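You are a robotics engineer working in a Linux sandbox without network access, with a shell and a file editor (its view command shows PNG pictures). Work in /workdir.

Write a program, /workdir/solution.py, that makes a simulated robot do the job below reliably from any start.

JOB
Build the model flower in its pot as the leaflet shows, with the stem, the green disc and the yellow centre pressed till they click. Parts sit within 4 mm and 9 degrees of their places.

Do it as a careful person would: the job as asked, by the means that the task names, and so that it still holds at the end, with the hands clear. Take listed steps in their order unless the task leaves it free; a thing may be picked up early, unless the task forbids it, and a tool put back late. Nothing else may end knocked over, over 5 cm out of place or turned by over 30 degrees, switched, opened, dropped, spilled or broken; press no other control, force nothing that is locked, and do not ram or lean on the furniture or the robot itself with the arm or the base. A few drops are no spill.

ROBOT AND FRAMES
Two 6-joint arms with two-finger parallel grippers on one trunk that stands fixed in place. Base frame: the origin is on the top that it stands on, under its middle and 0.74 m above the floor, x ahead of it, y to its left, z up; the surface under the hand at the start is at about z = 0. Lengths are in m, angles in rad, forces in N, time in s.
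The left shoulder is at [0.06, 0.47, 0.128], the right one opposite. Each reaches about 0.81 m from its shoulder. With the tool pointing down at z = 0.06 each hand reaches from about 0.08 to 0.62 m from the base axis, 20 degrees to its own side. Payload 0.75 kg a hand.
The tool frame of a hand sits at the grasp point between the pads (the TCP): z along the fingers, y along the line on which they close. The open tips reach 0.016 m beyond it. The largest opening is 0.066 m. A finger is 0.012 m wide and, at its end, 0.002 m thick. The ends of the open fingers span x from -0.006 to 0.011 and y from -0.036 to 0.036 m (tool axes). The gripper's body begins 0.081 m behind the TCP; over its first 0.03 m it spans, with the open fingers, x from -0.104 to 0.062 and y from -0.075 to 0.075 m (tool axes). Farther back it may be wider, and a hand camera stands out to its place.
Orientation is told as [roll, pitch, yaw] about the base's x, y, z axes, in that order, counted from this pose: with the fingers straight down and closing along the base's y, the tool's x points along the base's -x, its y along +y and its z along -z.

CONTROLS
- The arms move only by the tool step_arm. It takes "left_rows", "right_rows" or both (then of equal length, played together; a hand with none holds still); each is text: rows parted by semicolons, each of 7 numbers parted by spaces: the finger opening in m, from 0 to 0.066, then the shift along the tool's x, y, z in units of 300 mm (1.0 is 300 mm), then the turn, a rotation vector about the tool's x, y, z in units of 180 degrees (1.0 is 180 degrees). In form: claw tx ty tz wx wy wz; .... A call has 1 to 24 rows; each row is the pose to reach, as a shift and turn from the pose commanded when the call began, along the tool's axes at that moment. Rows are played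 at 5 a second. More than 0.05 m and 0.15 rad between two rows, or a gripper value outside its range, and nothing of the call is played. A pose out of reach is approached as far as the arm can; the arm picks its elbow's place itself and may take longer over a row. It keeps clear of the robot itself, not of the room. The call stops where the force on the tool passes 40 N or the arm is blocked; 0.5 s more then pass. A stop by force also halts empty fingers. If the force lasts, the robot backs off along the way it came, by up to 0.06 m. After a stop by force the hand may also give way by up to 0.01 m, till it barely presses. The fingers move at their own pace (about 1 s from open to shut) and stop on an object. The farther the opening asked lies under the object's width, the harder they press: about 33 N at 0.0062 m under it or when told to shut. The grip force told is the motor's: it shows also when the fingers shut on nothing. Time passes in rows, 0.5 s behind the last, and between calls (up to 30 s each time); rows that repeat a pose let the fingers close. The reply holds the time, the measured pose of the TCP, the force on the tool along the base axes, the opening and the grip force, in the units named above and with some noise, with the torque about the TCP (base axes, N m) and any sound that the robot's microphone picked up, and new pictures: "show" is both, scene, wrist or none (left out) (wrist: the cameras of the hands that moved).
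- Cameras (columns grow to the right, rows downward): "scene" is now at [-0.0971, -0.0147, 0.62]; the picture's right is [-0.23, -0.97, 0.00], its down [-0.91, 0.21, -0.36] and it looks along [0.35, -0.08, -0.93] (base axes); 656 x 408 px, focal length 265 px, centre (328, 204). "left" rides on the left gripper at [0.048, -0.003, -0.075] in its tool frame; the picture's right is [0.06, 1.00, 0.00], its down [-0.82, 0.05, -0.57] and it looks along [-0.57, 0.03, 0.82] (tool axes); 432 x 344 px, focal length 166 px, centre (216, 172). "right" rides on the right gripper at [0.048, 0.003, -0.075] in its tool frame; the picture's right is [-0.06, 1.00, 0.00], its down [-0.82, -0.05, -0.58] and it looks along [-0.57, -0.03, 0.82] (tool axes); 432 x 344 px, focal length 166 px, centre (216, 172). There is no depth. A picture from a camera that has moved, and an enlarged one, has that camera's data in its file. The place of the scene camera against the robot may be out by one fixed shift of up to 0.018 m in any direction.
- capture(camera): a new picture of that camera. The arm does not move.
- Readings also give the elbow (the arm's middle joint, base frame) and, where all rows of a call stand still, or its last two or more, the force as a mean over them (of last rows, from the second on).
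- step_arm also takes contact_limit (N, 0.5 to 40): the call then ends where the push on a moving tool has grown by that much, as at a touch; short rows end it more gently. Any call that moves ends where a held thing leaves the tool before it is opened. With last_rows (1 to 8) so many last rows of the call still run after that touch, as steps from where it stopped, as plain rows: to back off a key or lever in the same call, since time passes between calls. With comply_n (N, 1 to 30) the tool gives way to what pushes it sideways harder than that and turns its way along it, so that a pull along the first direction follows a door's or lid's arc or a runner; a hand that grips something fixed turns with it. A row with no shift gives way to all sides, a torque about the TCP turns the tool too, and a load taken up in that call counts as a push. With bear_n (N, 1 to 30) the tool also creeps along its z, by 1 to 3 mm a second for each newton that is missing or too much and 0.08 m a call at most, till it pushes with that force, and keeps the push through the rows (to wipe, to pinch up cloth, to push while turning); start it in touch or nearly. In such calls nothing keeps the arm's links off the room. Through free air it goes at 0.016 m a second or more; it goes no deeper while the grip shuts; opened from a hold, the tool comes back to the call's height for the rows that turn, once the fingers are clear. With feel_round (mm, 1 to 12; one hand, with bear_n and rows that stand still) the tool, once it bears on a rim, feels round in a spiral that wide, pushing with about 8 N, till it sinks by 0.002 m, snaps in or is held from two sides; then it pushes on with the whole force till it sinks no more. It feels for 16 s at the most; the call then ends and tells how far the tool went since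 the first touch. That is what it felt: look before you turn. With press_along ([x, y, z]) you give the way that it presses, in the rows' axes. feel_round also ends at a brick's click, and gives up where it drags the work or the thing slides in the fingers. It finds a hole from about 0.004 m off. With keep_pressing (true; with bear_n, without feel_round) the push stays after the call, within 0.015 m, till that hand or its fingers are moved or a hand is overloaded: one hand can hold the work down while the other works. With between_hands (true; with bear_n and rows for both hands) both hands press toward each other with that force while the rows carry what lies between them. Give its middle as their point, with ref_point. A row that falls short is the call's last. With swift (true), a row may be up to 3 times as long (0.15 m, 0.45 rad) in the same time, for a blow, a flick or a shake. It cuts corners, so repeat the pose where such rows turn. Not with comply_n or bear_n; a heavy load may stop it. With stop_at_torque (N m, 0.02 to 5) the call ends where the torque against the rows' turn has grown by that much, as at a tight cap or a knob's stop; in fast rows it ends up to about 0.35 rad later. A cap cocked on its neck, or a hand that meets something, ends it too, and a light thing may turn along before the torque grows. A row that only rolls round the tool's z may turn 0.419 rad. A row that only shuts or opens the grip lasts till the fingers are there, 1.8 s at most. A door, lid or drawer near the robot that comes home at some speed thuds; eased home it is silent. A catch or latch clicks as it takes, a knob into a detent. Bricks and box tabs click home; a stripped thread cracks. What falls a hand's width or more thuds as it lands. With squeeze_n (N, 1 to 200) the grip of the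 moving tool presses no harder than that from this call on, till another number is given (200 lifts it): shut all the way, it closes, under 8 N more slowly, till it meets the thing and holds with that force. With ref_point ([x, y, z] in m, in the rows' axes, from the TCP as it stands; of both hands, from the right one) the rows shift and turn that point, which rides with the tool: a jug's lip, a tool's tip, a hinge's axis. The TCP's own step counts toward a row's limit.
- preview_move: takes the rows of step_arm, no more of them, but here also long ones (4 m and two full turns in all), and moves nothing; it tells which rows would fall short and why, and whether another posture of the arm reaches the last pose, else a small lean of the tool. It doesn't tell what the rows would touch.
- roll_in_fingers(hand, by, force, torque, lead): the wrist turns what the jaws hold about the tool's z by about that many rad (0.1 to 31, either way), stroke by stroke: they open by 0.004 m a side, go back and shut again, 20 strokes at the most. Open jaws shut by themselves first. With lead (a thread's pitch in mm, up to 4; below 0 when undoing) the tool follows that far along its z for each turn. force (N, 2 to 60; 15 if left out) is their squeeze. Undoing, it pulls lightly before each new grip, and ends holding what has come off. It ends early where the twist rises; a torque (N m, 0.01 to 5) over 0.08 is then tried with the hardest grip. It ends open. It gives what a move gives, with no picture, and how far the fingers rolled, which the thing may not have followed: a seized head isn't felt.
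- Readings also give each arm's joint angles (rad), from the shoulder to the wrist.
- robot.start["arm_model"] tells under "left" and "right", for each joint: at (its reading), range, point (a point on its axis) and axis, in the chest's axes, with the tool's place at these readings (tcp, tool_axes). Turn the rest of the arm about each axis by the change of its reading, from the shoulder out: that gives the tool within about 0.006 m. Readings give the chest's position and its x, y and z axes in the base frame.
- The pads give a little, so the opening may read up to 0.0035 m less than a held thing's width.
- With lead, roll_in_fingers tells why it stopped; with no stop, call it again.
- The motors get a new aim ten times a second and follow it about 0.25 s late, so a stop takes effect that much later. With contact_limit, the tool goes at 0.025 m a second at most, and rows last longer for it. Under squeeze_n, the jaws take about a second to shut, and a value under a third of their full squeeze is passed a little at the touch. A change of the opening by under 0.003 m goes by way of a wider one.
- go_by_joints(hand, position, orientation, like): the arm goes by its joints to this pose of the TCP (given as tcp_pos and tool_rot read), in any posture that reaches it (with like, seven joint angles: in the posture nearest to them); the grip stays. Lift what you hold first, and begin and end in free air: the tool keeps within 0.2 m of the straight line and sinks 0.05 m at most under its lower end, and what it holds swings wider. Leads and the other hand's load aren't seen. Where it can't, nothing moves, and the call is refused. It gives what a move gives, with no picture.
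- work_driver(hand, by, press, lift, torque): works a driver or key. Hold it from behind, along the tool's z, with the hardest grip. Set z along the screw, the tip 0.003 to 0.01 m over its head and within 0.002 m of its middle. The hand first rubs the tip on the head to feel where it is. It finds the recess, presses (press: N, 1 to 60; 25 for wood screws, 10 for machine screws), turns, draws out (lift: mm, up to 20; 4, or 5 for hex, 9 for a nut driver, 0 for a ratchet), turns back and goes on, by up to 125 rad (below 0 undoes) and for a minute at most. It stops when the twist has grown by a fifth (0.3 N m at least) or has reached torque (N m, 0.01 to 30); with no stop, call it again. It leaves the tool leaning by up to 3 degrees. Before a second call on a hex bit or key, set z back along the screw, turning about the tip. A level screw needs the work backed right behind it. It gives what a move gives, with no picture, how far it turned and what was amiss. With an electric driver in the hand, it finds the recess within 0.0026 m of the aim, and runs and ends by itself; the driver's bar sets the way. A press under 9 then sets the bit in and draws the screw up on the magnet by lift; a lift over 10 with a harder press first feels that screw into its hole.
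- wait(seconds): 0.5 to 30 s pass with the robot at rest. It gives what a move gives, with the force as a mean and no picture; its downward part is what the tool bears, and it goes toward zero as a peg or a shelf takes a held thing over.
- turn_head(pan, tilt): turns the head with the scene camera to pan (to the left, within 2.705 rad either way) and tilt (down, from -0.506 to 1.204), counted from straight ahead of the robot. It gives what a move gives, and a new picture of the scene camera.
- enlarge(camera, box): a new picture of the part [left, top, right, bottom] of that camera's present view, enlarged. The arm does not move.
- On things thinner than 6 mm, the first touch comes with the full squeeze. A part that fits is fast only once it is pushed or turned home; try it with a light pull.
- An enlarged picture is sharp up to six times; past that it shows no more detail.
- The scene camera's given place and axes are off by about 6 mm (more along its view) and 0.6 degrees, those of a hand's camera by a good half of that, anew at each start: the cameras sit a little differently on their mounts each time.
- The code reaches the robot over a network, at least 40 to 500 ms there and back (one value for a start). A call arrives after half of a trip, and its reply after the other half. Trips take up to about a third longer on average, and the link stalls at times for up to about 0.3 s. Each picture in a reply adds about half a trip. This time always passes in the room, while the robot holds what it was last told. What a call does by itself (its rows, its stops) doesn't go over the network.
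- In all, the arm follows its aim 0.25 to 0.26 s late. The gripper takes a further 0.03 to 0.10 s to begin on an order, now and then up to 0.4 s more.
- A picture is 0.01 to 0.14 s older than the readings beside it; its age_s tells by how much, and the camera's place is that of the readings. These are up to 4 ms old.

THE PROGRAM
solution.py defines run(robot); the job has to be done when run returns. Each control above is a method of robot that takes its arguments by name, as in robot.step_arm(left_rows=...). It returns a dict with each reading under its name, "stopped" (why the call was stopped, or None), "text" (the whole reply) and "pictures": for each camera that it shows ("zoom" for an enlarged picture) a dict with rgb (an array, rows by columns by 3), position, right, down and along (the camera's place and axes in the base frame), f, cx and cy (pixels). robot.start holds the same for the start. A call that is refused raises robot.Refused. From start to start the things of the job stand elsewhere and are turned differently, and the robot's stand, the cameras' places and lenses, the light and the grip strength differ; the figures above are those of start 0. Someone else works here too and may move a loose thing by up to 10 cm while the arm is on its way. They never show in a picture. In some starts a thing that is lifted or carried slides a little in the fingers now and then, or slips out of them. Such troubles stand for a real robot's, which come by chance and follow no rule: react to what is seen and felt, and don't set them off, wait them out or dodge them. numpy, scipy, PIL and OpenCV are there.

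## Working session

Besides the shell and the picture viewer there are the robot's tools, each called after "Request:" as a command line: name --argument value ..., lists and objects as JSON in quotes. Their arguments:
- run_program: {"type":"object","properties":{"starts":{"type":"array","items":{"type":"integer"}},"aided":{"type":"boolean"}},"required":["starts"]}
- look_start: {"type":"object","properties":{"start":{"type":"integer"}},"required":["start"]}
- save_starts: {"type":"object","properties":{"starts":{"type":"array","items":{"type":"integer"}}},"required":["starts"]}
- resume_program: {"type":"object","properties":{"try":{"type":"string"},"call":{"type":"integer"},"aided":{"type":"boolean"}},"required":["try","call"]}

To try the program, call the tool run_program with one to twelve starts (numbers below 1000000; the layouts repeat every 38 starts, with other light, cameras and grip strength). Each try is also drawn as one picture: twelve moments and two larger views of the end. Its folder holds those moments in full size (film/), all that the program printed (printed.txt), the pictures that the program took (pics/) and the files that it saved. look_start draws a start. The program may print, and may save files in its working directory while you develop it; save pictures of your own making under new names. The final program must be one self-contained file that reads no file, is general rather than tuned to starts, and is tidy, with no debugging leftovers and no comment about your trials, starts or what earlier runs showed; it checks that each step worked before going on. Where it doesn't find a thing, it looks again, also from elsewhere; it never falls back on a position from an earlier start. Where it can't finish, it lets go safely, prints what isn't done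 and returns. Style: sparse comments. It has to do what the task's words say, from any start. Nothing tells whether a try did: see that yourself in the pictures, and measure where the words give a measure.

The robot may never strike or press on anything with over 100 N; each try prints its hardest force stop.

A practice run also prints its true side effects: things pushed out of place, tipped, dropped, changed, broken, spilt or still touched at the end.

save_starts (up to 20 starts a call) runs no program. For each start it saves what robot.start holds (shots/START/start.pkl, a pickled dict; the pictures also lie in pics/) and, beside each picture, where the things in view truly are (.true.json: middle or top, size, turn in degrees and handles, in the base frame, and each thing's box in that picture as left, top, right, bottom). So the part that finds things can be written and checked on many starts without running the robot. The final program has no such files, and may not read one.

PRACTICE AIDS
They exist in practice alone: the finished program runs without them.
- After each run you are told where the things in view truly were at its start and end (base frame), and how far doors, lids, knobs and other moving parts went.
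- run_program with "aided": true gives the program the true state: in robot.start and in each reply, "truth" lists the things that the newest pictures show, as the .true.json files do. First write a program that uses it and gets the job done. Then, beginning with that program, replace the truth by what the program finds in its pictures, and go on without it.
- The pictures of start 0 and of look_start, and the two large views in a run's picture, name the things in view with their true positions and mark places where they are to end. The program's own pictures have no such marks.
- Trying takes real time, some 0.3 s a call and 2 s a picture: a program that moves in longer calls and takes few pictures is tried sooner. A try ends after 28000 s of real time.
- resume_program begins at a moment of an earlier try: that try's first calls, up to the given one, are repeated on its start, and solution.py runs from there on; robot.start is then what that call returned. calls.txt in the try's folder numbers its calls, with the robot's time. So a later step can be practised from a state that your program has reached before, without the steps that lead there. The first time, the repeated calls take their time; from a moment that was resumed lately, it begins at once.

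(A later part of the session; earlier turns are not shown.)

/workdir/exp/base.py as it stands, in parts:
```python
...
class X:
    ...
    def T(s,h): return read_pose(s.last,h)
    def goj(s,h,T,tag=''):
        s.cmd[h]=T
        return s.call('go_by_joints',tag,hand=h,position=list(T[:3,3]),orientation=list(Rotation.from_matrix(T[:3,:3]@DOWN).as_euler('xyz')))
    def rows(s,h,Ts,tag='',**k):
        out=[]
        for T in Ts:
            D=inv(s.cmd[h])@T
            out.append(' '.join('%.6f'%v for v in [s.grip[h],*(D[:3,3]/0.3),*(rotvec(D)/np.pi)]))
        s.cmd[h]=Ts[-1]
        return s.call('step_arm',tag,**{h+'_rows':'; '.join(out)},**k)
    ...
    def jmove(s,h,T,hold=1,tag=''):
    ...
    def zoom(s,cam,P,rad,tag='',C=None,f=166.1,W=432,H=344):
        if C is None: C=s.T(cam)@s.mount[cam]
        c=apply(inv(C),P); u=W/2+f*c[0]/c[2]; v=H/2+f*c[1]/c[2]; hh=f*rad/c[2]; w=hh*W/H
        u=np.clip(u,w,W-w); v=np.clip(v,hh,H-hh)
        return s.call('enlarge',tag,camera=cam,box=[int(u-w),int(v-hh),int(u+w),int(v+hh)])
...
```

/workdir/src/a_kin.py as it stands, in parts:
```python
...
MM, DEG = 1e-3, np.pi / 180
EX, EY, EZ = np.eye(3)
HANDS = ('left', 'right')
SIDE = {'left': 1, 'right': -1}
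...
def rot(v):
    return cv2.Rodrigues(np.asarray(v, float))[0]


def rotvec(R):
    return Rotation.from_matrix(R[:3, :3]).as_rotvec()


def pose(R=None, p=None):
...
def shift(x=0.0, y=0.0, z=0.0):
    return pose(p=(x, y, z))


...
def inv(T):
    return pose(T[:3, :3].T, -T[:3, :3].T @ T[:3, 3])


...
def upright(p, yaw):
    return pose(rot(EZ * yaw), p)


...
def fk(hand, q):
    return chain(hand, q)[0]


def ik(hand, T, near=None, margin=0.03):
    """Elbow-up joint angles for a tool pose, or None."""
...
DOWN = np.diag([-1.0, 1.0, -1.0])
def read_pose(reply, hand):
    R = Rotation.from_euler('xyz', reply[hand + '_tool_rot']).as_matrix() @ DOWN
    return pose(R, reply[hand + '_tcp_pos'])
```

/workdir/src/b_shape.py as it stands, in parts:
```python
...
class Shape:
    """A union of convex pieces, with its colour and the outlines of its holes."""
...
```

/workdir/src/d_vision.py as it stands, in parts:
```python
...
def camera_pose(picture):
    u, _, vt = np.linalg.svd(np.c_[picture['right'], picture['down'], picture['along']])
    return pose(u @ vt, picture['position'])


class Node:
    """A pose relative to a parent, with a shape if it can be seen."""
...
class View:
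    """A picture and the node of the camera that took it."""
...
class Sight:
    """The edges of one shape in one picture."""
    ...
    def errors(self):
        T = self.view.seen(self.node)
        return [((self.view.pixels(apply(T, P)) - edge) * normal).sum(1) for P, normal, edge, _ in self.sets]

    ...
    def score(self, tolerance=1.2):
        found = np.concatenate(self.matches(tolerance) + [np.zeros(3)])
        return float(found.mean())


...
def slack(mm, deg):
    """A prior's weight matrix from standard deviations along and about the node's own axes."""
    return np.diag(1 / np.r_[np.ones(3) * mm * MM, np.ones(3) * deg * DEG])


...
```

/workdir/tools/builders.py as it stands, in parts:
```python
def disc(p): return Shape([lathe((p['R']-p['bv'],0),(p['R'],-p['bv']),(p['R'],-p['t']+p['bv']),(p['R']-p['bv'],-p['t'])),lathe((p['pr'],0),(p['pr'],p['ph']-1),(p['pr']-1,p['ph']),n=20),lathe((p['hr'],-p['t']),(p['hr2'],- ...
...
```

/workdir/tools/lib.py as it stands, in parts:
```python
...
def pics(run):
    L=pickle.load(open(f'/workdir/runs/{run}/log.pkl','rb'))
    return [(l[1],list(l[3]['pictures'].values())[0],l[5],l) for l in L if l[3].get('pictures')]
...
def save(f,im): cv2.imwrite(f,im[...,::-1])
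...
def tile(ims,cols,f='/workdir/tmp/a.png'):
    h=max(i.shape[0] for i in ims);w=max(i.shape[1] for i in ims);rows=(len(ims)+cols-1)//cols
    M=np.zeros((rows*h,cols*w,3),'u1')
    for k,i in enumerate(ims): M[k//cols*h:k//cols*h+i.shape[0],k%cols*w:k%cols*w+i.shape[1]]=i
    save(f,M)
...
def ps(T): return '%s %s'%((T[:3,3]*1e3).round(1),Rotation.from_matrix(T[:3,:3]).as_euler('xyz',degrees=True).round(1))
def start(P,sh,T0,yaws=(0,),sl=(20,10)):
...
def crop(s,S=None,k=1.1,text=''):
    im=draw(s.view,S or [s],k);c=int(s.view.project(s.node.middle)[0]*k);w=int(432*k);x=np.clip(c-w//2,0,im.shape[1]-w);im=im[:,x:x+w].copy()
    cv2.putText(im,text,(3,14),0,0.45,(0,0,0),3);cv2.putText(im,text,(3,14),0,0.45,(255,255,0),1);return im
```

View /workdir/tmp/a.png

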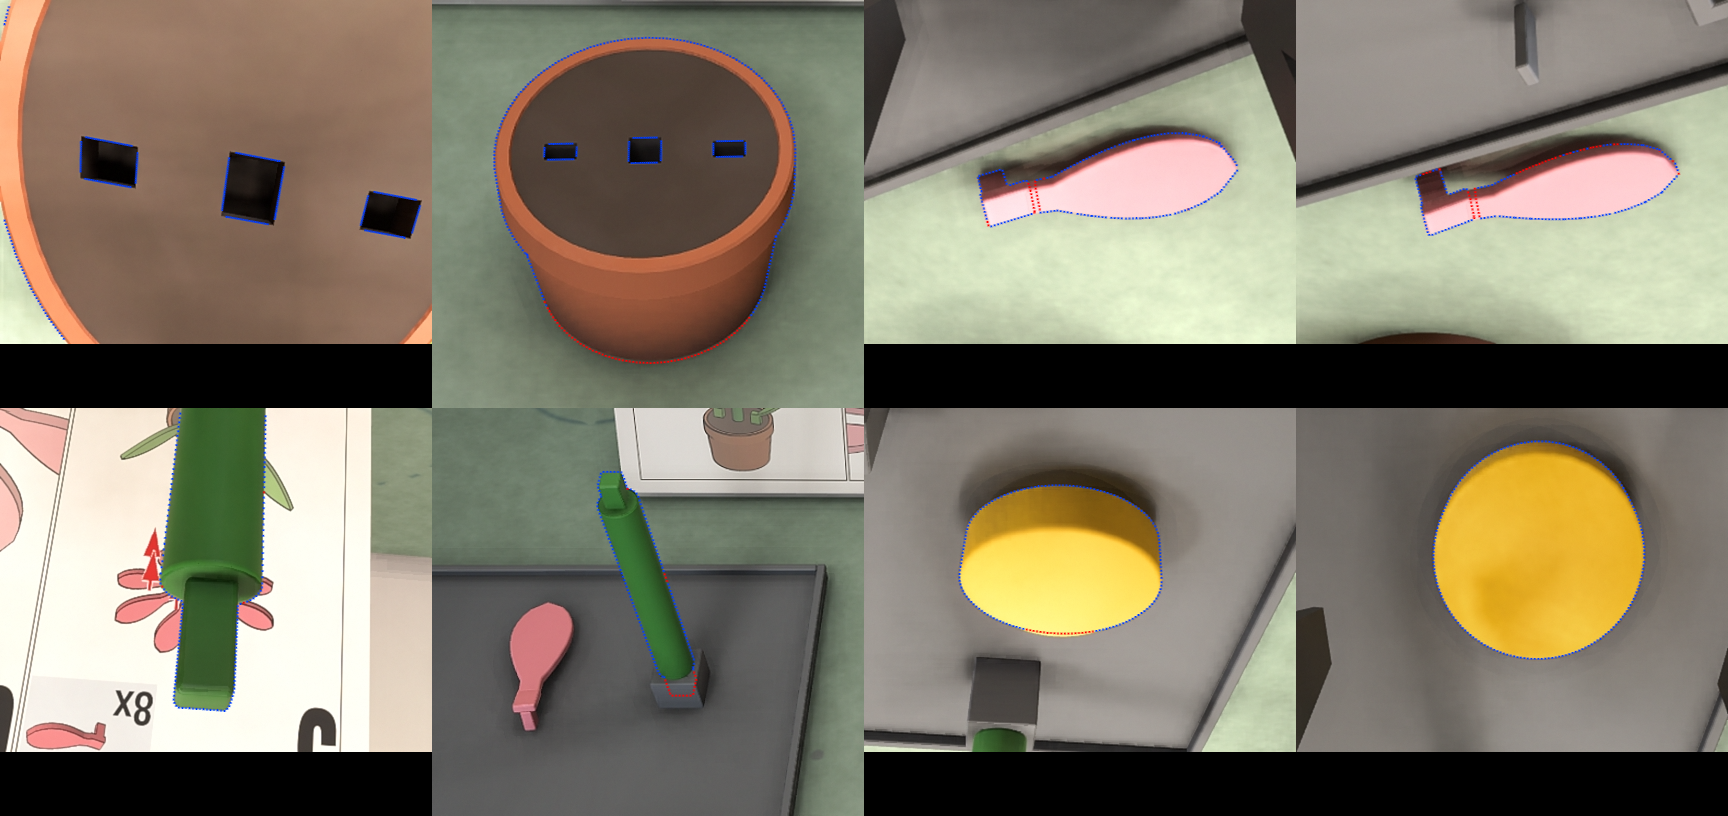

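View /workdir/tmp/b.png

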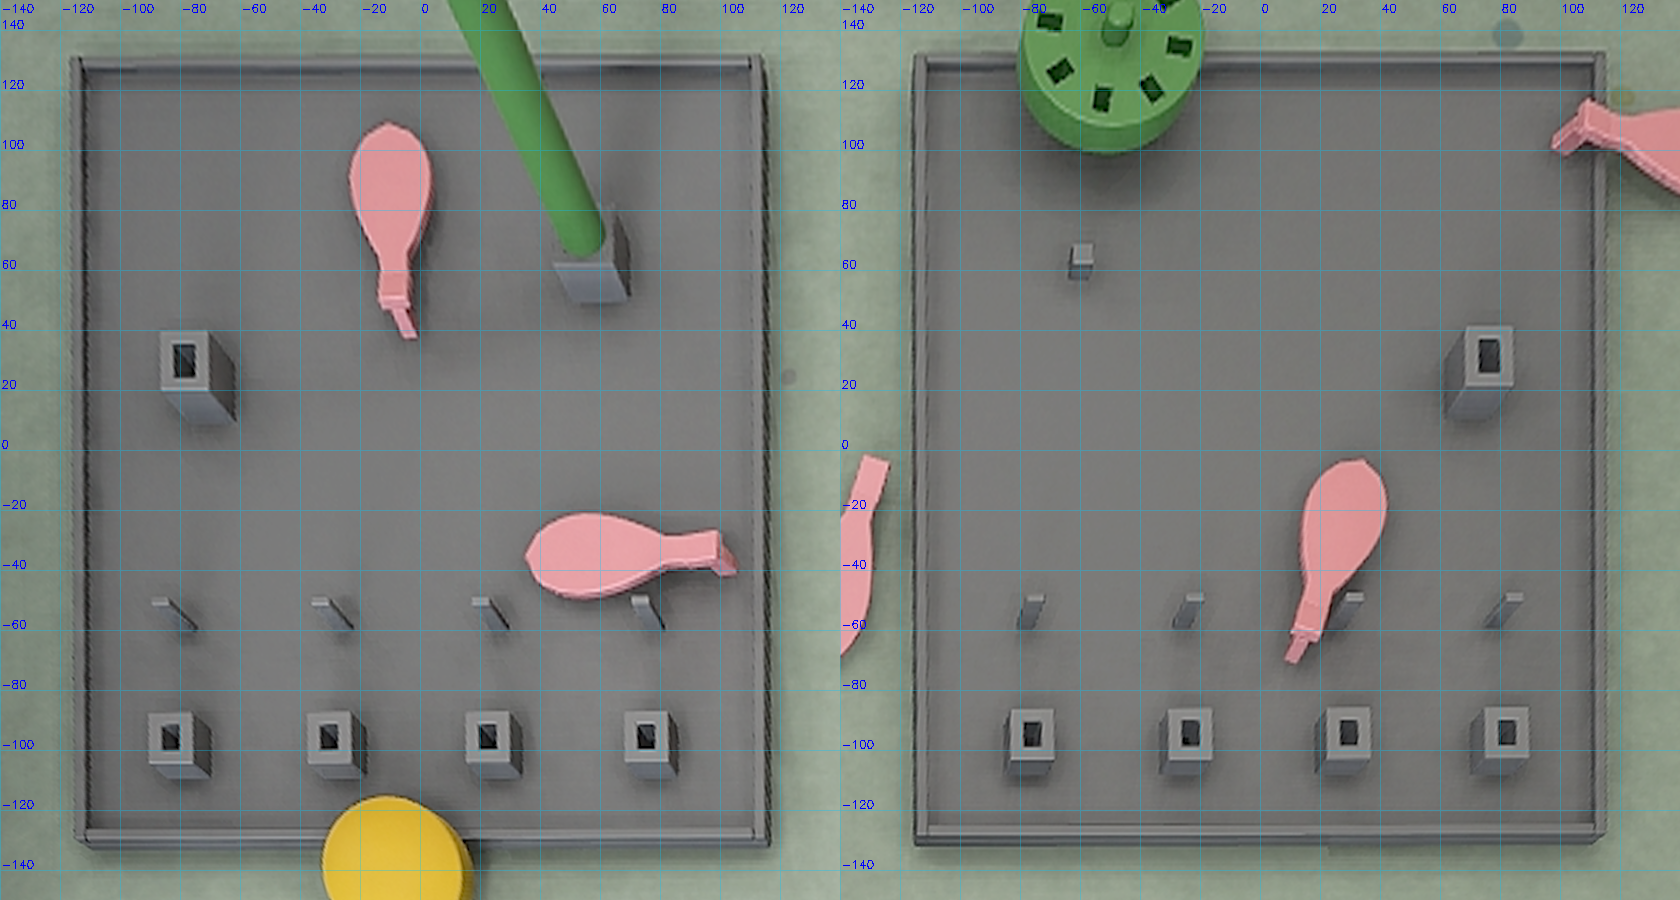

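```bash
cd /workdir; cat > tmp/m2.py <<'EOF'
exec(open('tools/lib.py').read())
F=[q for q in pics('007_start6') if q[0]=='fingers']
def wedge(p):
    return np.array([(x,y,16) for x in (p['xa'],p['xb']) for y in (p['y0'],p['t0'])]+[(x,y,-25) for x in (p['xa2'],p['xb2']) for y in (p['yi'],p['yo'])])
p=dict(xa=-3,xb=8,y0=0,t0=1.5,xa2=-18,xb2=18,yi=4,yo=20)
base=np.vstack([box(-22,21,4,26,-42,-24),box(-31,31,5,29,-66,-46)])
def bases(g): return Shape([(base+[0,g/2,0])*[1,s,1] for s in (1,-1)])
def fing(p,g): return Shape([(wedge(p)+[0,g/2,0])*[1,s,1] for s in (1,-1)],'black')
eye=Node(inv(F[0][2]['left'])@camera_pose(F[0][1])); M0=eye.T.copy()
from scipy.optimize import least_squares
S=[Sight(View(q[1],eye),Node(shape=fing(p,q[3][3]['left_opening']*1e3)),[Node(shape=bases(q[3][3]['left_opening']*1e3))]) for q in F[:4]]
G=[q[3][3]['left_opening']*1e3 for q in F[:4]]
names=['xa','t0','xa2','xb2','yi','yo']
def cost(p):
    for s,g in zip(S,G): s.node.shape=fing(p,g)
    fit(S,{eye:slack(3,0.4)},(4,3),{eye:M0})
    e=np.concatenate([s.errors()[0] for s in S]);return np.mean(np.log(1+(e/0.4)**2))
fit(S,{eye:slack(3,0.4)},(12,8,5,3));c=cost(p)
for st in (2,1,1,.5,.5,.25,.25,0.1,0.1):
    for n in names:
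        for d in (st,-st):
            q={**p,n:p[n]+d};c2=cost(q)
            if c2<c: p,c=q,c2;break
print(p,cost(p),ps(M0),ps(eye.T),[s.score() for s in S])
A=[crop(s,k=1) for s in S]
for st in range(0,38,3):
    s=pickle.load(open(f'shots/{st}/start.pkl','rb'));o=''
    for h in HANDS:
        eye=Node(inv(read_pose(s,h))@camera_pose(s['pictures'][h]));M0=eye.T.copy()
        si=Sight(View(s['pictures'][h],eye),Node(shape=fing(p,66)),[Node(shape=bases(66))]);fit([si],{eye:slack(3,0.4)},(12,8,5,3,3))
        o+=' %s %s -> %s %.2f |'%(h,(M0[:3,3]*1e3).round(1),ps(eye.T),si.score())
    print(st,o)
tile(A,4)
EOF
time python3 tmp/m2.py
```

```text
{'xa': -2, 'xb': 8, 'y0': 0, 't0': 1.0499999999999998, 'xa2': -16.6, 'xb2': 15.6, 'yi': 4, 'yo': 21.25} 0.10935039297405134 [ 47.9  -2.6 -75.4] [-35.1  -0.   86.5] [ 45.7  -4.4 -72.9] [-35.2   0.   86.7] [0.9670043186901461, 0.9623125490426465, 0.9315507132597363, 0.9426634017197433]
0  left [ 48.4  -3.  -75.1] -> [ 47.2  -2.1 -75.3] [-35.1   0.1  86.6] 0.75 | right [ 48.5   4.8 -74.5] -> [ 48.8   4.4 -78.6] [-35.1   0.1  93.6] 0.93 |
3  left [ 47.8  -2.4 -75.5] -> [ 54.3  -1.3 -76.1] [-34.9   0.   86.6] 0.94 | right [ 45.6   3.1 -74.2] -> [ 41.4  -0.2 -72.2] [-35.2  -0.2  93.6] 0.57 |
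6  left [ 47.7  -2.6 -75.5] -> [ 45.7  -4.5 -72.9] [-35.2   0.   86.6] 0.95 | right [ 44.4   1.9 -72.6] -> [ 53.3   1.6 -79.7] [-34.9  -0.   93.5] 0.92 |
9  left [ 48.7  -2.6 -74.9] -> [ 45.5  -2.5 -79. ] [-35.3   0.1  86.8] 0.80 | right [ 46.    3.  -74.4] -> [ 48.    1.5 -75.9] [-35.    0.1  93.8] 0.80 |
12  left [ 47.9  -2.9 -75.2] -> [ 49.3  -4.1 -73.9] [-35.2   0.2  86.7] 0.92 | right [ 46.5   3.9 -74.3] -> [ 50.6   3.2 -79.3] [-35.   -0.   93.3] 0.93 |
15  left [ 48.2  -3.2 -75.2] -> [ 48.4  -1.7 -79.6] [-35.1   0.2  86.5] 0.93 | right [ 49.4   4.3 -74.1] -> [ 42.2   5.  -68.1] [-34.8   0.3  94.2] 0.63 |
18  left [ 47.5  -3.2 -75.4] -> [ 48.9  -4.1 -75.9] [-35.    0.1  86.5] 0.96 | right [ 49.3   1.2 -74.7] -> [ 45.6   5.8 -73.7] [-35.    0.2  93.4] 0.94 |
21  left [ 47.8  -3.2 -75.7] -> [ 48.1  -3.8 -77. ] [-35.2   0.1  86.6] 0.95 | right [ 49.9   1.7 -74.4] -> [ 48.1   5.2 -70.7] [-35.    0.1  93.7] 0.95 |
24  left [ 48.7  -2.9 -75.3] -> [ 45.2  -1.1 -73.7] [-35.   -0.1  86.5] 0.96 | right [ 47.9   4.9 -74.6] -> [ 49.8   3.7 -77.6] [-35.   -0.1  93.2] 0.89 |
27  left [ 48.   -2.8 -75.7] -> [ 50.9  -0.5 -72.8] [-34.9   0.   86.6] 0.93 | right [ 48.7   4.5 -74.2] -> [ 44.5   3.7 -72.2] [-35.3  -0.2  93.5] 0.97 |
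30  left [ 47.6  -3.2 -75.3] -> [ 46.8  -4.9 -74. ] [-35.2  -0.   86.4] 0.95 | right [ 49.5   1.1 -74.4] -> [ 49.6   4.8 -76.4] [-35.1   0.1  93.3] 0.94 |
33  left [ 47.3  -2.8 -75.6] -> [ 48.9  -2.5 -74.7] [-34.9   0.   86.5] 0.94 | right [ 48.9   1.  -74.4] -> [ 49.4   1.1 -73. ] [-35.   -0.1  93.4] 0.66 |
36  left [ 48.1  -2.3 -75.3] -> [ 42.4  -3.1 -67. ] [-35.2   0.3  86.6] 0.96 | right [ 47.3   4.6 -74.4] -> [ 48.5   2.1 -72.5] [-35.    0.   93.8] 0.97 |
real	0m2.005s
user	0m2.001s
sys	0m0.118s
```

View /workdir/tmp/a.png

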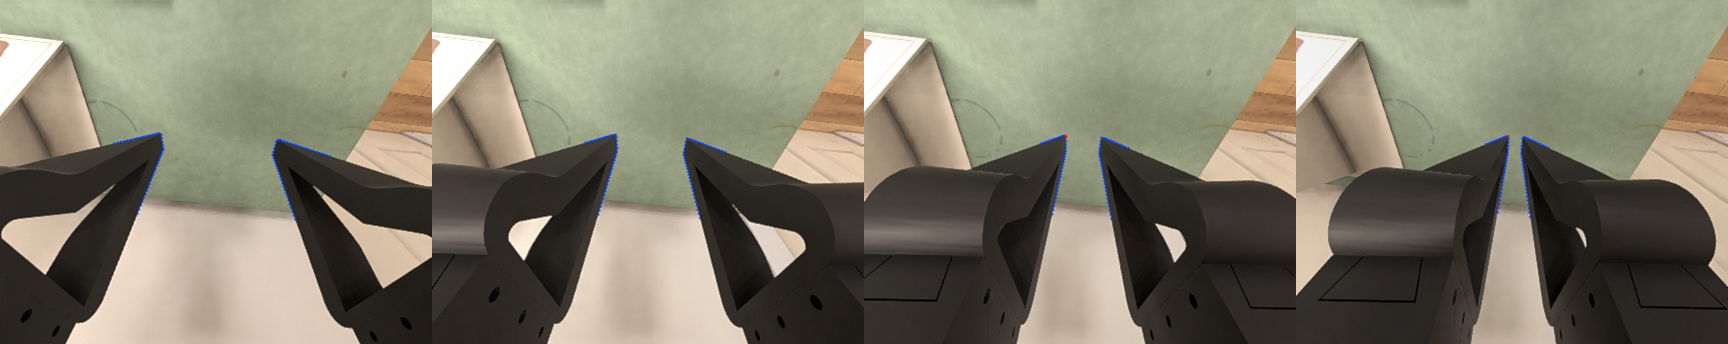

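```bash
cd /workdir; cat >> src/a_kin.py <<'EOF'


def jacobian(hand, q):
    T = fk(hand, q)
    moved = [fk(hand, q + d) for d in np.eye(6) * 1e-5]
    return np.array([np.r_[U[:3, 3] - T[:3, 3], rotvec(U[:3, :3] @ T[:3, :3].T)] for U in moved]).T / 1e-5


def read_joints(reply, hand):
    """Joint angles, sharpened by the finer reading of the tool's pose."""
    s = -SIDE[hand]
    q = np.array(reply[hand + '_joint angles'])[[0, 1, 3, 4, 5, 6]] * [s, 1, 1, s, 1, s]
    T, U = fk(hand, q), read_pose(reply, hand)
    weight = np.array([5, 5, 5, 0.5, 0.5, 0.5])
    J = jacobian(hand, q) * weight[:, None]
    error = np.r_[U[:3, 3] - T[:3, 3], rotvec(U[:3, :3] @ T[:3, :3].T)] * weight
    return q + np.linalg.solve(J.T @ J + np.eye(6), J.T @ error)
EOF
cat > exp/e4.py <<'EOF'
def run(robot):
    x=X(robot); t0=time.time(); h='right'
    D=[o for o in robot.start['truth'] if 'disc' in o['name']][0]; P=np.array(D['centre'])+[0,0,0.009]
    rng=np.random.default_rng(0)
    d0=np.array([3.3,19,8,3,4,3])*1e-3
    Q=lambda:read_joints(x.last,h)
    try:
        x.goj('left',pose(DOWN,[0.3,0.4,0.25]))
        x.goj('right',pose(DOWN,[0.3,-0.4,0.25]))
        for h,p,pit in (('left',[0.3,0.4,0.1],0),('left',[0.2,0.0,0.2],0),('left',[0.25,-0.1,0.2],45),('left',[0.3,0.4,0.25],0),('right',[0.3,-0.4,0.1],0),('right',[0.3,-0.2,0.1],0),('right',[0.3,-0.05,0.2],0),('right',[0.2,0.05,0.2],80)):
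            T=pose(rot(EX*-SIDE[h]*pit*DEG)@DOWN,p); q0=ik(h,T); x.jmove(h,fk(h,q0+4*d0))
            x.rows(h,[fk(h,q0+k*d0) for k in (2,0,0,0)]); a=q0-Q()
            x.rows(h,[fk(h,q0+k*d0) for k in (-2,-4,-4,-4,-2,0,0,0)]); b=q0-Q()
            print(h,q0.round(2),'c',((a+b)*500).round(1),'d',((b-a)*500).round(1))
        h='right'
        T0=pose(DOWN,P)@shift(-0.01,0,-0.05); q0=ik(h,T0)
        x.jmove(h,T0@shift(0,0,-0.08));x.jmove(h,fk(h,q0-3*d0))
        x.rows(h,[fk(h,q0+k*d0) for k in (-2,0,0,0)]); up=q0-Q(); x.zoom(h,P,0.05,'d')
        x.rows(h,[fk(h,q0+k*d0) for k in (-2,-3,-3,-3)]); dn=q0-3*d0-Q(); x.zoom(h,P,0.05,'d')
        print(up*1e3,dn*1e3)
        tg=[np.zeros(3)]*3+[v for v in rng.normal(size=(7,3))*1.5 for _ in range(2)]+[np.array([0,0,-z]) for z in (0,0,2,4,8,14,0)]
        for t in tg:
            T=shift(*(t*MM))@T0; q=ik(h,T); s=np.clip((q-Q())/0.0004,-1,1)
            c,d=(up+dn)/2,(up-dn)/2
            x.rows(h,[fk(h,q+c+s*d)]*4+[fk(h,q+c)])
            e=q-Q(); up+=0.7*e*(s>0.5); dn+=0.7*e*(s<-0.5)
            print(t.round(1),'err',((x.T(h)[:3,3]-T[:3,3])*1e3).round(1),(e*1e3).round(1),s.round(0))
            x.zoom(h,P,0.05,'d')
        print(up*1e3,dn*1e3)
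        print(' '*1500)
        print('time',time.time()-t0)
    finally: x.save()
EOF
cat src/a_kin.py exp/base.py exp/e4.py > solution.py
cat > tmp/m3.py <<'EOF'
exec(open('tools/lib.py').read());exec(open('tools/builders.py').read())
for run in sys.argv[1:]:
    R=pics(run);D=[o for o in R[0][3][3]['truth'] if 'disc' in o['name']][0]
    T0=upright(np.array(D['centre'])+[0,0,0.009],D['yaw']*DEG);print(ps(T0))
    S,free=start([q[1] for q in R],disc(pd),T0)
    print('\n'.join('%s %.2f'%(ps(s.node.T),s.score()) for s in S))
    s=S[3];f0=s.view.f
    for k in (0.96,0.98,1,1.02,1.04):
        s.view.f=f0*k;fit([s],{s.node:slack(20,10)},(6,4,3,3));print(k,ps(s.node.T),np.mean([np.abs(e-np.median(e)).mean() for e in s.errors()]).round(3))
EOF
```

```text
(no output)
```

Request:
run_program --starts '[0,36]' --aided true

```text
start 0: the program ran to its end; ended at 137 s after 82 calls; force stops 0; side effects: none; picture: runs/008_start0/film.png
truly, at the start (base frame, m): weighted flower pot middle [0.384, 0.051, 0.033], turned 91.0 degrees; model petal middle [0.114, 0.305, 0.003], turned 97.0 degrees; model petal middle [0.292, 0.205, 0.009], turned 88.0 degrees; model petal middle [0.402, 0.281, 0.009], turned 5.0 degrees; model petal middle [0.226, 0.09, 0.003], turned 177.0 degrees; model petal middle [0.292, -0.217, 0.009], turned -20.0 degrees; model petal middle [0.103, -0.164, 0.003], turned -94.0 degrees; model petal middle [0.428, -0.328, 0.006], turned -93.0 degrees; model petal middle [0.292, -0.056, 0.003], turned 160.0 degrees; model leaf middle [0.113, 0.081, 0.005], turned -37.0 degrees; model leaf middle [0.402, -0.414, 0.005], turned -8.0 degrees; model stem middle [0.39, 0.215, 0.075], turned -90.0 degrees; slotted blossom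 disc middle [0.444, -0.14, 0.025], turned -56.0 degrees; yellow flower centre middle [0.187, 0.281, 0.013], turned 93.0 degrees; stem parts board middle [0.33, 0.275, 0.012], turned -90.0 degrees; blossom parts board middle [0.33, -0.195, 0.012], turned -90.0 degrees
truly, at the end (base frame, m): weighted flower pot middle [0.384, 0.051, 0.033], turned 91.0 degrees; model petal middle [0.114, 0.305, 0.003], turned 97.0 degrees; model petal middle [0.292, 0.205, 0.009], turned 88.0 degrees; model petal middle [0.402, 0.281, 0.009], turned 5.0 degrees; model petal middle [0.226, 0.09, 0.003], turned 177.0 degrees; model petal middle [0.292, -0.217, 0.009], turned -20.0 degrees; model petal middle [0.103, -0.164, 0.003], turned -94.0 degrees; model petal middle [0.428, -0.328, 0.006], turned -93.0 degrees; model petal middle [0.292, -0.056, 0.003], turned 160.0 degrees; model leaf middle [0.113, 0.081, 0.005], turned -37.0 degrees; model leaf middle [0.402, -0.414, 0.005], turned -8.0 degrees; model stem middle [0.39, 0.215, 0.075], turned -90.0 degrees; slotted blossom disc middle [0.444, -0.14, 0.025], turned -56.0 degrees; yellow flower centre middle [0.187, 0.281, 0.013], turned 93.0 degrees; blossom parts board middle [0.33, -0.195, 0.012], turned -90.0 degrees; model flower leaflet middle [0.604, 0.053, 0.133], turned -90.0 degrees
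9] [-0.3  0.9  1.4 -0.1  0.2 -1. ] [-0.  1. -1. -1. -1. -1.]
[ 0.6  1.6 -0.2] err [-0.2 -0.5  0.4] [ 1.1 -0.4  2.  -1.7 -5.1  0.5] [ 1.  1. -1. -0.  1.  1.]
[ 0.6  1.6 -0.2] err [ 0.2  0.5 -0.3] [-0.6 -0.3 -0.5  0.   2.5 -1.5] [ 1. -1.  1. -1. -1.  1.]
[0 0 0] err [ 0.9  0.1 -0.8] [ 1.1 -3.5  3.8 -0.2 -1.1  0.8] [-1. -1.  1.  0. -1. -1.]
[0 0 0] err [ 0.2 -1.2 -1. ] [ 1.3 -1.9 -0.4  1.9 -2.2  0.8] [ 1. -1.  1. -1. -1.  1.]
[ 0  0 -2] err [ 0.2 -0.1 -0.5] [ 0.1 -0.2 -1.2  1.3  1.7  4. ] [ 1. -1.  1.  1. -1.  1.]
[ 0  0 -4] err [-0.8 -0.4 -1.8] [ 0.1 -1.2 -4.1 -1.6  0.9 -0.9] [ 0.  1.  1.  1. -1.  1.]
[ 0  0 -8] err [0.2 0.3 0.7] [-0.3 -0.6  3.5  0.2 -3.2 -0.7] [ 0.  1.  1. -1. -1. -1.]
[  0   0 -14] err [0.6 0.5 1.4] [-0.1  2.   1.2  0.3  1.3  0.9] [-1.  1.  1.  0. -1. -1.]
[0 0 0] err [-0.7 -0.6  2.8] [ 0.3  8.8 -5.6 -0.2  0.4  1. ] [-0. -1. -1.  1.  1.  1.]
[ 3.312  -3.8546 -2.0732 -1.4963  3.2811  3.0539] [ -1.9319 -42.2315 -16.1587  -0.0846  -1.0669   0.1949]
                                                                                                                                                                                                                                                                                                                                                                                                                                                                                                                                                                                                                                                                                                                                                                                                                                                                                                                                                                                                                                                                                                                                                                                                                                                                                                                                                                                                                                                                               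                                                                             
time 68.8788275718689

start 36: the program ran to its end; ended at 105 s after 81 calls; force stops 0; side effects: none; picture: runs/008_start36/film.png
truly, at the start (base frame, m): weighted flower pot middle [0.299, 0.02, 0.033], turned 53.0 degrees; model petal middle [0.114, 0.125, 0.003], turned -23.0 degrees; model petal middle [0.346, 0.128, 0.003], turned 17.0 degrees; model petal middle [0.219, 0.434, 0.003], turned 39.0 degrees; model petal middle [0.262, 0.121, 0.003], turned -178.0 degrees; model petal middle [0.161, -0.105, 0.006], turned -149.0 degrees; model petal middle [0.215, -0.387, 0.003], turned -75.0 degrees; model petal middle [0.217, -0.221, 0.012], turned 95.0 degrees; model petal middle [0.403, -0.383, 0.003], turned 70.0 degrees; model leaf middle [0.299, 0.256, 0.02], turned 147.0 degrees; model leaf middle [0.333, -0.239, 0.015], turned 75.0 degrees; model stem middle [0.39, 0.215, 0.075], turned -90.0 degrees; slotted blossom disc middle [0.391, -0.124, 0.025], turned -155.0 degrees; yellow flower centre middle [0.136, 0.31, 0.011], turned 140.0 degrees; blossom parts board middle [0.303, -0.186, 0.012], turned -89.0 degrees; stem parts board middle [0.33, 0.275, 0.012], turned -90.0 degrees
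truly, at the end (base frame, m): weighted flower pot middle [0.299, 0.02, 0.033], turned 53.0 degrees; model petal middle [0.114, 0.125, 0.003], turned -23.0 degrees; model petal middle [0.346, 0.128, 0.003], turned 17.0 degrees; model petal middle [0.219, 0.434, 0.003], turned 39.0 degrees; model petal middle [0.262, 0.121, 0.003], turned -178.0 degrees; model petal middle [0.161, -0.105, 0.006], turned -149.0 degrees; model petal middle [0.215, -0.387, 0.003], turned -75.0 degrees; model petal middle [0.217, -0.221, 0.012], turned 95.0 degrees; model petal middle [0.403, -0.383, 0.003], turned 70.0 degrees; model leaf middle [0.299, 0.256, 0.02], turned 147.0 degrees; model leaf middle [0.333, -0.239, 0.015], turned 75.0 degrees; model stem middle [0.39, 0.215, 0.075], turned -90.0 degrees; slotted blossom disc middle [0.391, -0.124, 0.025], turned -155.0 degrees; yellow flower centre middle [0.136, 0.31, 0.011], turned 140.0 degrees; blossom parts board middle [0.303, -0.186, 0.012], turned -89.0 degrees; model flower leaflet middle [0.602, 0.037, 0.133], turned -90.0 degrees
-0.4  1.3 -0.   0.   0.7  0.8] [-1. -1. -1.  1.  1. -1.]
[ 0.6  1.6 -0.2] err [-0.8  0.4 -0.9] [-0.5 -3.   1.9 -3.  -3.5  2.1] [ 1.  1. -1.  0.  1.  1.]
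[ 0.6  1.6 -0.2] err [-1.3 -0.4 -0.4] [-0.2  2.5 -5.6 -3.   1.3 -2.1] [-1. -1.  1. -1. -1.  1.]
[0 0 0] err [-0.1  0.  -0.9] [-1.  -2.9  1.8  2.1 -1.9 -1.4] [-1. -1.  1. -1. -1. -1.]
[0 0 0] err [ 0.3 -0.4 -0.6] [ 0.9 -2.2  1.7  0.1 -1.9  1.9] [-1. -1.  1.  1. -1. -1.]
[ 0  0 -2] err [0.4 1.  1.4] [-0.5  0.2  4.6 -0.4 -1.9  1.7] [ 1. -1.  1.  0. -1.  1.]
[ 0  0 -4] err [-0.4 -0.2  0. ] [-0.1  2.2 -3.8 -0.2  2.3 -1.3] [-1.  1.  1. -1. -1.  1.]
[ 0  0 -8] err [-0.4 -0.2  0.8] [-0.2  4.2 -4.2  0.   2.2 -1.3] [-0.  1.  1. -1. -1. -1.]
[  0   0 -14] err [-0.7 -0.3 -1.8] [-0.3 -1.9 -3.  -0.3  1.4 -1.3] [-0.  1.  1.  0. -1. -1.]
[0 0 0] err [-0.7 -0.6  0.5] [ 0.6  5.  -6.7 -1.9  3.4  0.8] [-1. -1. -1. -1.  1. -1.]
[ 2.2658 -3.8543 -8.3047  1.1553  1.9886  6.0417] [ -1.9632 -38.5227 -18.1658  -2.565    2.462   -2.7066]
                                                                                                                                                                                                                                                                                                                                                                                                                                                                                                                                                                                                                                                                                                                                                                                                                                                                                                                                                                                                                                                                                                                                                                                                                                                                                                                                                                                                                                                                                                                                                            
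time 54.55007743835449
```

```bash
cd /workdir; for d in $(ls runs | tail -2); do head -34 runs/$d/printed.txt | sed 's/  */ /g'; python3 tmp/m3.py $d | sed 's/  */ /g'; done
```

```text
left [-0.28 -0.26 2.29 0. 1.11 -0.28] c [ 2.5 -7.7 -9.3 0.7 0.6 -0.7] d [ 2.1 14.9 7. 2.5 4.4 -0.1]
left [-1.28 0.48 0.97 0. 1.68 -1.28] c [ -0.7 -21.8 -13.9 1. 3.2 -4.4] d [ 2.5 21. 4.1 0.8 2.5 2.6]
left [-1.15 0.4 1.3 -0.44 0.75 -0.94] c [ -0.6 -25.7 -7.8 1.3 -2.7 0.3] d [ 1.5 23. 5.5 2.6 3.4 -3.5]
left [-0.28 -0.36 1.86 0. 1.64 -0.28] c [ 2.2 -10.6 -7.9 -0.7 1.1 2.2] d [ 2.1 14.2 9.9 2.5 2.7 2.1]
right [ 0.28 -0.26 2.29 0. 1.11 0.28] c [ 0.3 -12.5 -5.9 0.1 0.6 0.7] d [ 1.3 12.1 5. 0.4 4.7 -0.2]
right [0.84 0.09 1.9 0. 1.15 0.84] c [ 1. -16.7 -7.6 -3.8 0.2 1.9] d [ 2.2 16.6 5.7 1.5 3.7 1. ]
right [1.05 0.45 1.02 0. 1.67 1.05] c [ 0.9 -21.6 -14.7 -1.5 4.3 1. ] d [ 1.7 19.9 4.4 3.5 3.3 3.3]
right [ 1.16 0.18 2.03 2.36 0.59 -0.96] c [ -1.4 -19. -8.3 0.7 4.7 3.3] d [ 4. 16.2 5.1 0.2 1.1 1.1]
[ 4.3497 -1.8432 -5.9133 -1.8744 6.746 8.1276] [ -0.1249 -48.8452 -9.7565 -3.8955 -6.4918 3.7898]
[0. 0. 0.] err [-0.8 -1. -1.5] [-0.6 0.2 -5.4 2.9 0.3 -5.9] [1. 1. 1. 1. 1. 1.]
[0. 0. 0.] err [-0.5 -0.3 -0.1] [-0.9 0.3 -0.7 2.1 -2. -4.7] [-1. 1. -1. 1. 1. -1.]
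[0. 0. 0.] err [0.1 0.3 0. ] [-1. 0.1 -0. 1.8 0.7 -4.7] [-1. 1. -1. 1. -1. -1.]
[ 0.2 -0.2 1. ] err [-0.9 0.1 1.5] [-1.2 4.1 -2. -0.1 -1.9 5.3] [-1. -1. -1. 1. 1. -1.]
[ 0.2 -0.2 1. ] err [ 0.3 0.6 -2.2] [-0.7 -7. 4.8 0.3 -2. -1.6] [-1. 1. -1. -0. -1. 1.]
[ 0.2 -0.8 0.5] err [1.7 2.1 2.6] [-0.2 0.4 8.1 -1.9 2.8 -0.3] [-1. -1. 1. 1. -1. -1.]
[ 0.2 -0.8 0.5] err [ 0.2 -0.5 -0. ] [ 0.2 0.5 -1. 2.1 0.4 -0.6] [-1. 1. 1. -1. 1. -1.]
[ 2. 1.4 -1.1] err [-1.4 0.4 -1.7] [-1.4 -1.4 -3.4 -1.9 0.9 -1.3] [ 1. 1. -1. 1. 1. 1.]
[ 2. 1.4 -1.1] err [ 0. -0.2 -0.3] [ 0.1 0.4 -1.6 1.3 1.8 0.3] [-1. -1. -1. -1. 1. -1.]
[-1.9 -0.9 0.1] err [0.7 1.6 0.2] [-1.6 -2.1 4.3 0.1 3.1 -2.1] [ 1. -1. 1. 1. -1. 1.]
[-1.9 -0.9 0.1] err [ 0.1 -0.2 1.2] [ 0.3 3.7 -2.3 0.2 1.7 0.2] [-1. -1. 1. 0. 1. -1.]
[-3.5 -0.3 -1.9] err [1. 0.3 1. ] [ 0.9 1.7 0.4 -0.1 3.1 0.7] [ 1. 1. 1. 1. -1. 1.]
[-3.5 -0.3 -1.9] err [-0.2 -0.3 0.3] [-0.6 1.2 -1.1 2. -1.2 -0.9] [ 1. 1. 1. -0. 1. 1.]
[-1.1 -0.8 -0.5] err [-1. -0.3 -0.7] [-0.2 0.8 -3.9 -1.8 -0.3 -0.9] [-1. 1. -1. 1. 1. -1.]
[-1.1 -0.8 -0.5] err [0.3 0.5 0.9] [-0.3 0.9 1.4 -0.1 0.2 -1. ] [-0. 1. -1. -1. -1. -1.]
[ 0.6 1.6 -0.2] err [-0.2 -0.5 0.4] [ 1.1 -0.4 2. -1.7 -5.1 0.5] [ 1. 1. -1. -0. 1. 1.]
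[ 0.6 1.6 -0.2] err [ 0.2 0.5 -0.3] [-0.6 -0.3 -0.5 0. 2.5 -1.5] [ 1. -1. 1. -1. -1. 1.]
[0 0 0] err [ 0.9 0.1 -0.8] [ 1.1 -3.5 3.8 -0.2 -1.1 0.8] [-1. -1. 1. 0. -1. -1.]
[0 0 0] err [ 0.2 -1.2 -1. ] [ 1.3 -1.9 -0.4 1.9 -2.2 0.8] [ 1. -1. 1. -1. -1. 1.]
[ 0 0 -2] err [ 0.2 -0.1 -0.5] [ 0.1 -0.2 -1.2 1.3 1.7 4. ] [ 1. -1. 1. 1. -1. 1.]
[ 0 0 -4] err [-0.8 -0.4 -1.8] [ 0.1 -1.2 -4.1 -1.6 0.9 -0.9] [ 0. 1. 1. 1. -1. 1.]
[ 0 0 -8] err [0.2 0.3 0.7] [-0.3 -0.6 3.5 0.2 -3.2 -0.7] [ 0. 1. 1. -1. -1. -1.]
[ 0 0 -14] err [0.6 0.5 1.4] [-0.1 2. 1.2 0.3 1.3 0.9] [-1. 1. 1. 0. -1. -1.]
[0 0 0] err [-0.7 -0.6 2.8] [ 0.3 8.8 -5.6 -0.2 0.4 1. ] [-0. -1. -1. 1. 1. 1.]
[ 3.312 -3.8546 -2.0732 -1.4963 3.2811 3.0539] [ -1.9319 -42.2315 -16.1587 -0.0846 -1.0669 0.1949]
[ 444. -140. 34.] [ 0. 0. -56.]
[ 444.3 -135.5 31. ] [ 1.4 1.3 -54. ] 0.97
[ 444.8 -135.5 31.3] [ 1.7 1.2 -54. ] 0.97
[ 444.1 -135.4 31.3] [ 1.4 1.3 -54. ] 0.98
[ 444.1 -135.4 31.2] [ 1.4 1.3 -54. ] 0.97
[ 444.1 -135.4 31. ] [ 1.4 1.3 -54. ] 0.98
[ 444.2 -135.1 31.1] [ 1.4 1.3 -54. ] 0.98
[ 444.2 -135.4 31.1] [ 1.3 1.3 -54. ] 0.97
[ 444.5 -135.3 31.3] [ 1.4 1.3 -54. ] 0.97
[ 444.1 -135.3 31.2] [ 1.4 1.3 -54. ] 0.98
[ 444.2 -135.4 31. ] [ 1.4 1.3 -54. ] 0.97
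[ 444.1 -135.3 30.9] [ 1.4 1.3 -54. ] 0.97
[ 444.1 -135.4 31.2] [ 1.4 1.3 -54. ] 0.97
[ 444.3 -135.2 31. ] [ 1.4 1.2 -54. ] 0.98
[ 443.8 -135.3 31. ] [ 1.4 1.2 -54. ] 0.98
[ 444.1 -135.1 31. ] [ 1.4 1.2 -54. ] 0.98
[ 444.1 -135.5 30.9] [ 1.4 1.3 -54. ] 0.98
[ 444.1 -135.3 31.1] [ 1.4 1.3 -54. ] 0.98
[ 444.3 -135.5 31.1] [ 1.4 1.3 -54. ] 0.97
[ 444.2 -135.3 31. ] [ 1.4 1.3 -54. ] 0.97
[ 444.2 -135.3 31.2] [ 1.4 1.3 -54. ] 0.97
[ 444.1 -135.3 31.2] [ 1.4 1.3 -54. ] 0.98
[ 444.2 -135.3 30.9] [ 1.4 1.3 -54. ] 0.98
[ 444. -135.6 31.1] [ 1.4 1.3 -54. ] 0.98
[ 444.4 -135.5 31. ] [ 1.4 1.3 -54. ] 0.98
[ 443.9 -135.7 31.2] [ 1.4 1.2 -54. ] 0.98
[ 444.2 -135.4 31.1] [ 1.5 1.3 -54. ] 0.98
0.96 [ 441.4 -135.2 35. ] [ 1.3 1.5 -54. ] 0.156
0.98 [ 442.8 -135.3 33.1] [ 1.3 1.4 -54. ] 0.124
1 [ 444.1 -135.4 31.2] [ 1.4 1.3 -54. ] 0.135
1.02 [ 445.5 -135.5 29.4] [ 1.4 1.1 -54. ] 0.178
1.04 [ 446.8 -135.6 27.6] [ 1.5 1. -54. ] 0.233
left [-0.28 -0.26 2.29 0. 1.11 -0.28] c [ -0. -10.3 -6.2 -0.9 1.6 1.5] d [ 1.8 14.3 4.3 1.2 5.5 -1. ]
left [-1.28 0.48 0.97 0. 1.68 -1.28] c [ -0.7 -25.1 -7.9 0. 2.7 -3.6] d [ 2.3 20.7 5. 3.1 2.7 3.8]
left [-1.15 0.4 1.3 -0.44 0.75 -0.94] c [ -0.6 -26.3 -6. -0.3 -4.1 -3.1] d [ 2.5 19.2 7.8 0.6 2.2 0.1]
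left [-0.28 -0.36 1.86 0. 1.64 -0.28] c [ -0.1 -11.2 -7.6 2.9 0.4 -2. ] d [ 3. 14.5 4.2 2.9 3.6 2.5]
right [ 0.28 -0.26 2.29 0. 1.11 0.28] c [ -3. -11.6 -5.5 1.7 -0.3 -1.5] d [ 2.7 11.8 8.1 0.1 4.7 1.1]
right [0.84 0.09 1.9 0. 1.15 0.84] c [ 2. -15.1 -8.9 -0.7 2.5 3. ] d [ 2.2 16.2 7.5 3.9 4. 0.1]
right [1.05 0.45 1.02 0. 1.67 1.05] c [ 1.7 -26.2 -5.1 -2.5 -2.3 1.5] d [ 2.4 19.3 6.2 2.4 4.4 -1. ]
right [ 1.16 0.18 2.03 2.36 0.59 -0.96] c [ 0.4 -18. -9.4 3.3 0.5 0.8] d [ 0.2 17.3 7.8 -6.5 5.6 5.4]
[ 3.6519 -6.985 4.874 2.2411 -1.8632 7.553 ] [ -3.9979 -44.5346 -13.6686 0.2989 -1.8526 -0.3045]
[0. 0. 0.] err [-2.3 -1.2 -1.1] [ -1. 4.6 -11.7 -1.7 3.2 -3.4] [1. 1. 1. 1. 1. 1.]
[0. 0. 0.] err [-0.1 -0.7 0.9] [ 1.6 4.1 -3.7 -1.7 1.5 0.5] [-1. 1. -1. -1. 1. -1.]
[0. 0. 0.] err [ 0.5 -0.3 -1.2] [ 1.6 -3.6 2. -1.5 -1.6 0.5] [ 1. 1. -1. -1. 1. 1.]
[ 0.2 -0.2 1. ] err [0. 0.3 0.1] [-0.3 0.6 -0.3 -0. 1.7 -2. ] [ 1. -1. 1. -1. 1. -0.]
[ 0.2 -0.2 1. ] err [ 0.1 -0.1 0.4] [ 0.4 0.7 0.4 -0.1 -0.9 -0.2] [-1. 1. -1. -0. 1. -1.]
[ 0.2 -0.8 0.5] err [0.5 0.5 1.2] [0. 1.3 2. 0.3 0.2 0.2] [-1. -1. 1. -0. -1. -1.]
[ 0.2 -0.8 0.5] err [-0.4 -0.2 -0.6] [-0.3 -1.4 -0. 0.1 -1.5 0.2] [0. 1. 1. 1. 0. 1.]
[ 2. 1.4 -1.1] err [-0.5 0.1 -0.7] [-0.7 -1.3 -0.1 0. -0.8 -0.2] [ 1. 1. -1. 0. 1. 1.]
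[ 2. 1.4 -1.1] err [ 0.1 -0. -0.4] [ 1.1 -0.8 -0.1 -1.9 0.9 -2.6] [-1. -1. -0. 0. -1. -1.]
[-1.9 -0.9 0.1] err [-0.1 0.2 1.6] [-0.3 3.5 -0.1 -0.2 -0.7 0. ] [ 1. -1. 1. -1. -1. -1.]
[-1.9 -0.9 0.1] err [0.4 0.5 1. ] [-0.1 2.4 -0.5 0. 3.7 0.1] [-1. 1. -0. -0. -1. 0.]
[-3.5 -0.3 -1.9] err [-0.4 -0.3 -0.1] [-0.2 -0.2 -0.2 -0. -1.7 1. ] [ 1. 1. 1. 0. -1. 1.]
[-3.5 -0.3 -1.9] err [0.3 0.5 0.4] [ 0.6 0.9 0.1 -2.1 2.3 -0.7] [-1. -0. -1. -0. -1. 1.]
[-1.1 -0.8 -0.5] err [ 0.3 -0.1 -1.3] [-0.4 -2.5 -0.3 2.3 1.9 -0.9] [-1. 1. -1. -1. 1. -1.]
[-1.1 -0.8 -0.5] err [-0. 0.2 0.7] [-0.4 1.3 -0. 0. 0.7 0.8] [-1. -1. -1. 1. 1. -1.]
[ 0.6 1.6 -0.2] err [-0.8 0.4 -0.9] [-0.5 -3. 1.9 -3. -3.5 2.1] [ 1. 1. -1. 0. 1. 1.]
[ 0.6 1.6 -0.2] err [-1.3 -0.4 -0.4] [-0.2 2.5 -5.6 -3. 1.3 -2.1] [-1. -1. 1. -1. -1. 1.]
[0 0 0] err [-0.1 0. -0.9] [-1. -2.9 1.8 2.1 -1.9 -1.4] [-1. -1. 1. -1. -1. -1.]
[0 0 0] err [ 0.3 -0.4 -0.6] [ 0.9 -2.2 1.7 0.1 -1.9 1.9] [-1. -1. 1. 1. -1. -1.]
[ 0 0 -2] err [0.4 1. 1.4] [-0.5 0.2 4.6 -0.4 -1.9 1.7] [ 1. -1. 1. 0. -1. 1.]
[ 0 0 -4] err [-0.4 -0.2 0. ] [-0.1 2.2 -3.8 -0.2 2.3 -1.3] [-1. 1. 1. -1. -1. 1.]
[ 0 0 -8] err [-0.4 -0.2 0.8] [-0.2 4.2 -4.2 0. 2.2 -1.3] [-0. 1. 1. -1. -1. -1.]
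[ 0 0 -14] err [-0.7 -0.3 -1.8] [-0.3 -1.9 -3. -0.3 1.4 -1.3] [-0. 1. 1. 0. -1. -1.]
[0 0 0] err [-0.7 -0.6 0.5] [ 0.6 5. -6.7 -1.9 3.4 0.8] [-1. -1. -1. -1. 1. -1.]
[ 2.2658 -3.8543 -8.3047 1.1553 1.9886 6.0417] [ -1.9632 -38.5227 -18.1658 -2.565 2.462 -2.7066]
[ 391. -124. 34.] [ 0. 0. -155.]
[ 393.1 -124.1 36.6] [ 0.5 -0.3 -152.4] 0.98
[ 393.2 -124.3 36.8] [ 0.4 -0.1 -152.4] 0.97
[ 393.4 -123.8 36.6] [ 0.5 -0.2 -152.3] 0.98
[ 393.3 -124.2 36.7] [ 0.5 -0.3 -152.3] 0.97
[ 393.2 -124. 36.7] [ 0.5 -0.2 -152.3] 0.98
[ 393.4 -123.9 36.6] [ 0.5 -0.2 -152.4] 0.98
[ 393.6 -123.6 36.6] [ 0.5 -0.1 -152.4] 0.98
[ 393.4 -123.9 36.8] [ 0.5 -0.2 -152.4] 0.98
[ 393.8 -123.4 36.6] [ 0.5 -0.1 -152.3] 0.98
[ 393.3 -124.2 36.7] [ 0.5 -0.3 -152.4] 0.98
[ 393.4 -124.1 36.7] [ 0.5 -0.2 -152.3] 0.98
[ 393.6 -123.8 36.6] [ 0.5 -0.2 -152.4] 0.98
[ 393.3 -124. 36.8] [ 0.5 -0.2 -152.4] 0.98
[ 393.1 -123.8 36.5] [ 0.5 -0.2 -152.3] 0.98
[ 393.2 -123.9 36.7] [ 0.5 -0.3 -152.3] 0.98
[ 393.2 -123.5 36.7] [ 0.5 -0.2 -152.4] 0.98
[ 393.4 -123.8 36.7] [ 0.5 -0.2 -152.3] 0.98
[ 393.4 -123.8 36.4] [ 0.4 -0.2 -152.3] 0.98
[ 393.4 -124. 36.6] [ 0.5 -0.2 -152.3] 0.98
[ 393.4 -123.9 36.5] [ 0.5 -0.2 -152.3] 0.98
[ 393.1 -124. 36.7] [ 0.5 -0.2 -152.3] 0.98
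[ 393.3 -124. 36.7] [ 0.5 -0.2 -152.4] 0.98
[ 393.2 -123.9 36.6] [ 0.5 -0.2 -152.3] 0.98
[ 393.4 -123.7 36.7] [ 0.5 -0.2 -152.3] 0.98
[ 393.5 -123.7 36.5] [ 0.5 -0.2 -152.3] 0.98
[ 393. -124.1 36.9] [ 0.6 -0.4 -152.4] 0.98
0.96 [ 390.6 -124. 40.3] [ 0.3 -0.4 -152.3] 0.215
0.98 [ 392. -124.1 38.6] [ 0.4 -0.3 -152.3] 0.189
1 [ 393.3 -124.2 36.7] [ 0.6 -0.3 -152.4] 0.181
1.02 [ 394.6 -124.3 35. ] [ 0.6 -0.2 -152.4] 0.19
1.04 [ 395.9 -124.3 33.2] [ 0.7 -0.1 -152.4] 0.235
```

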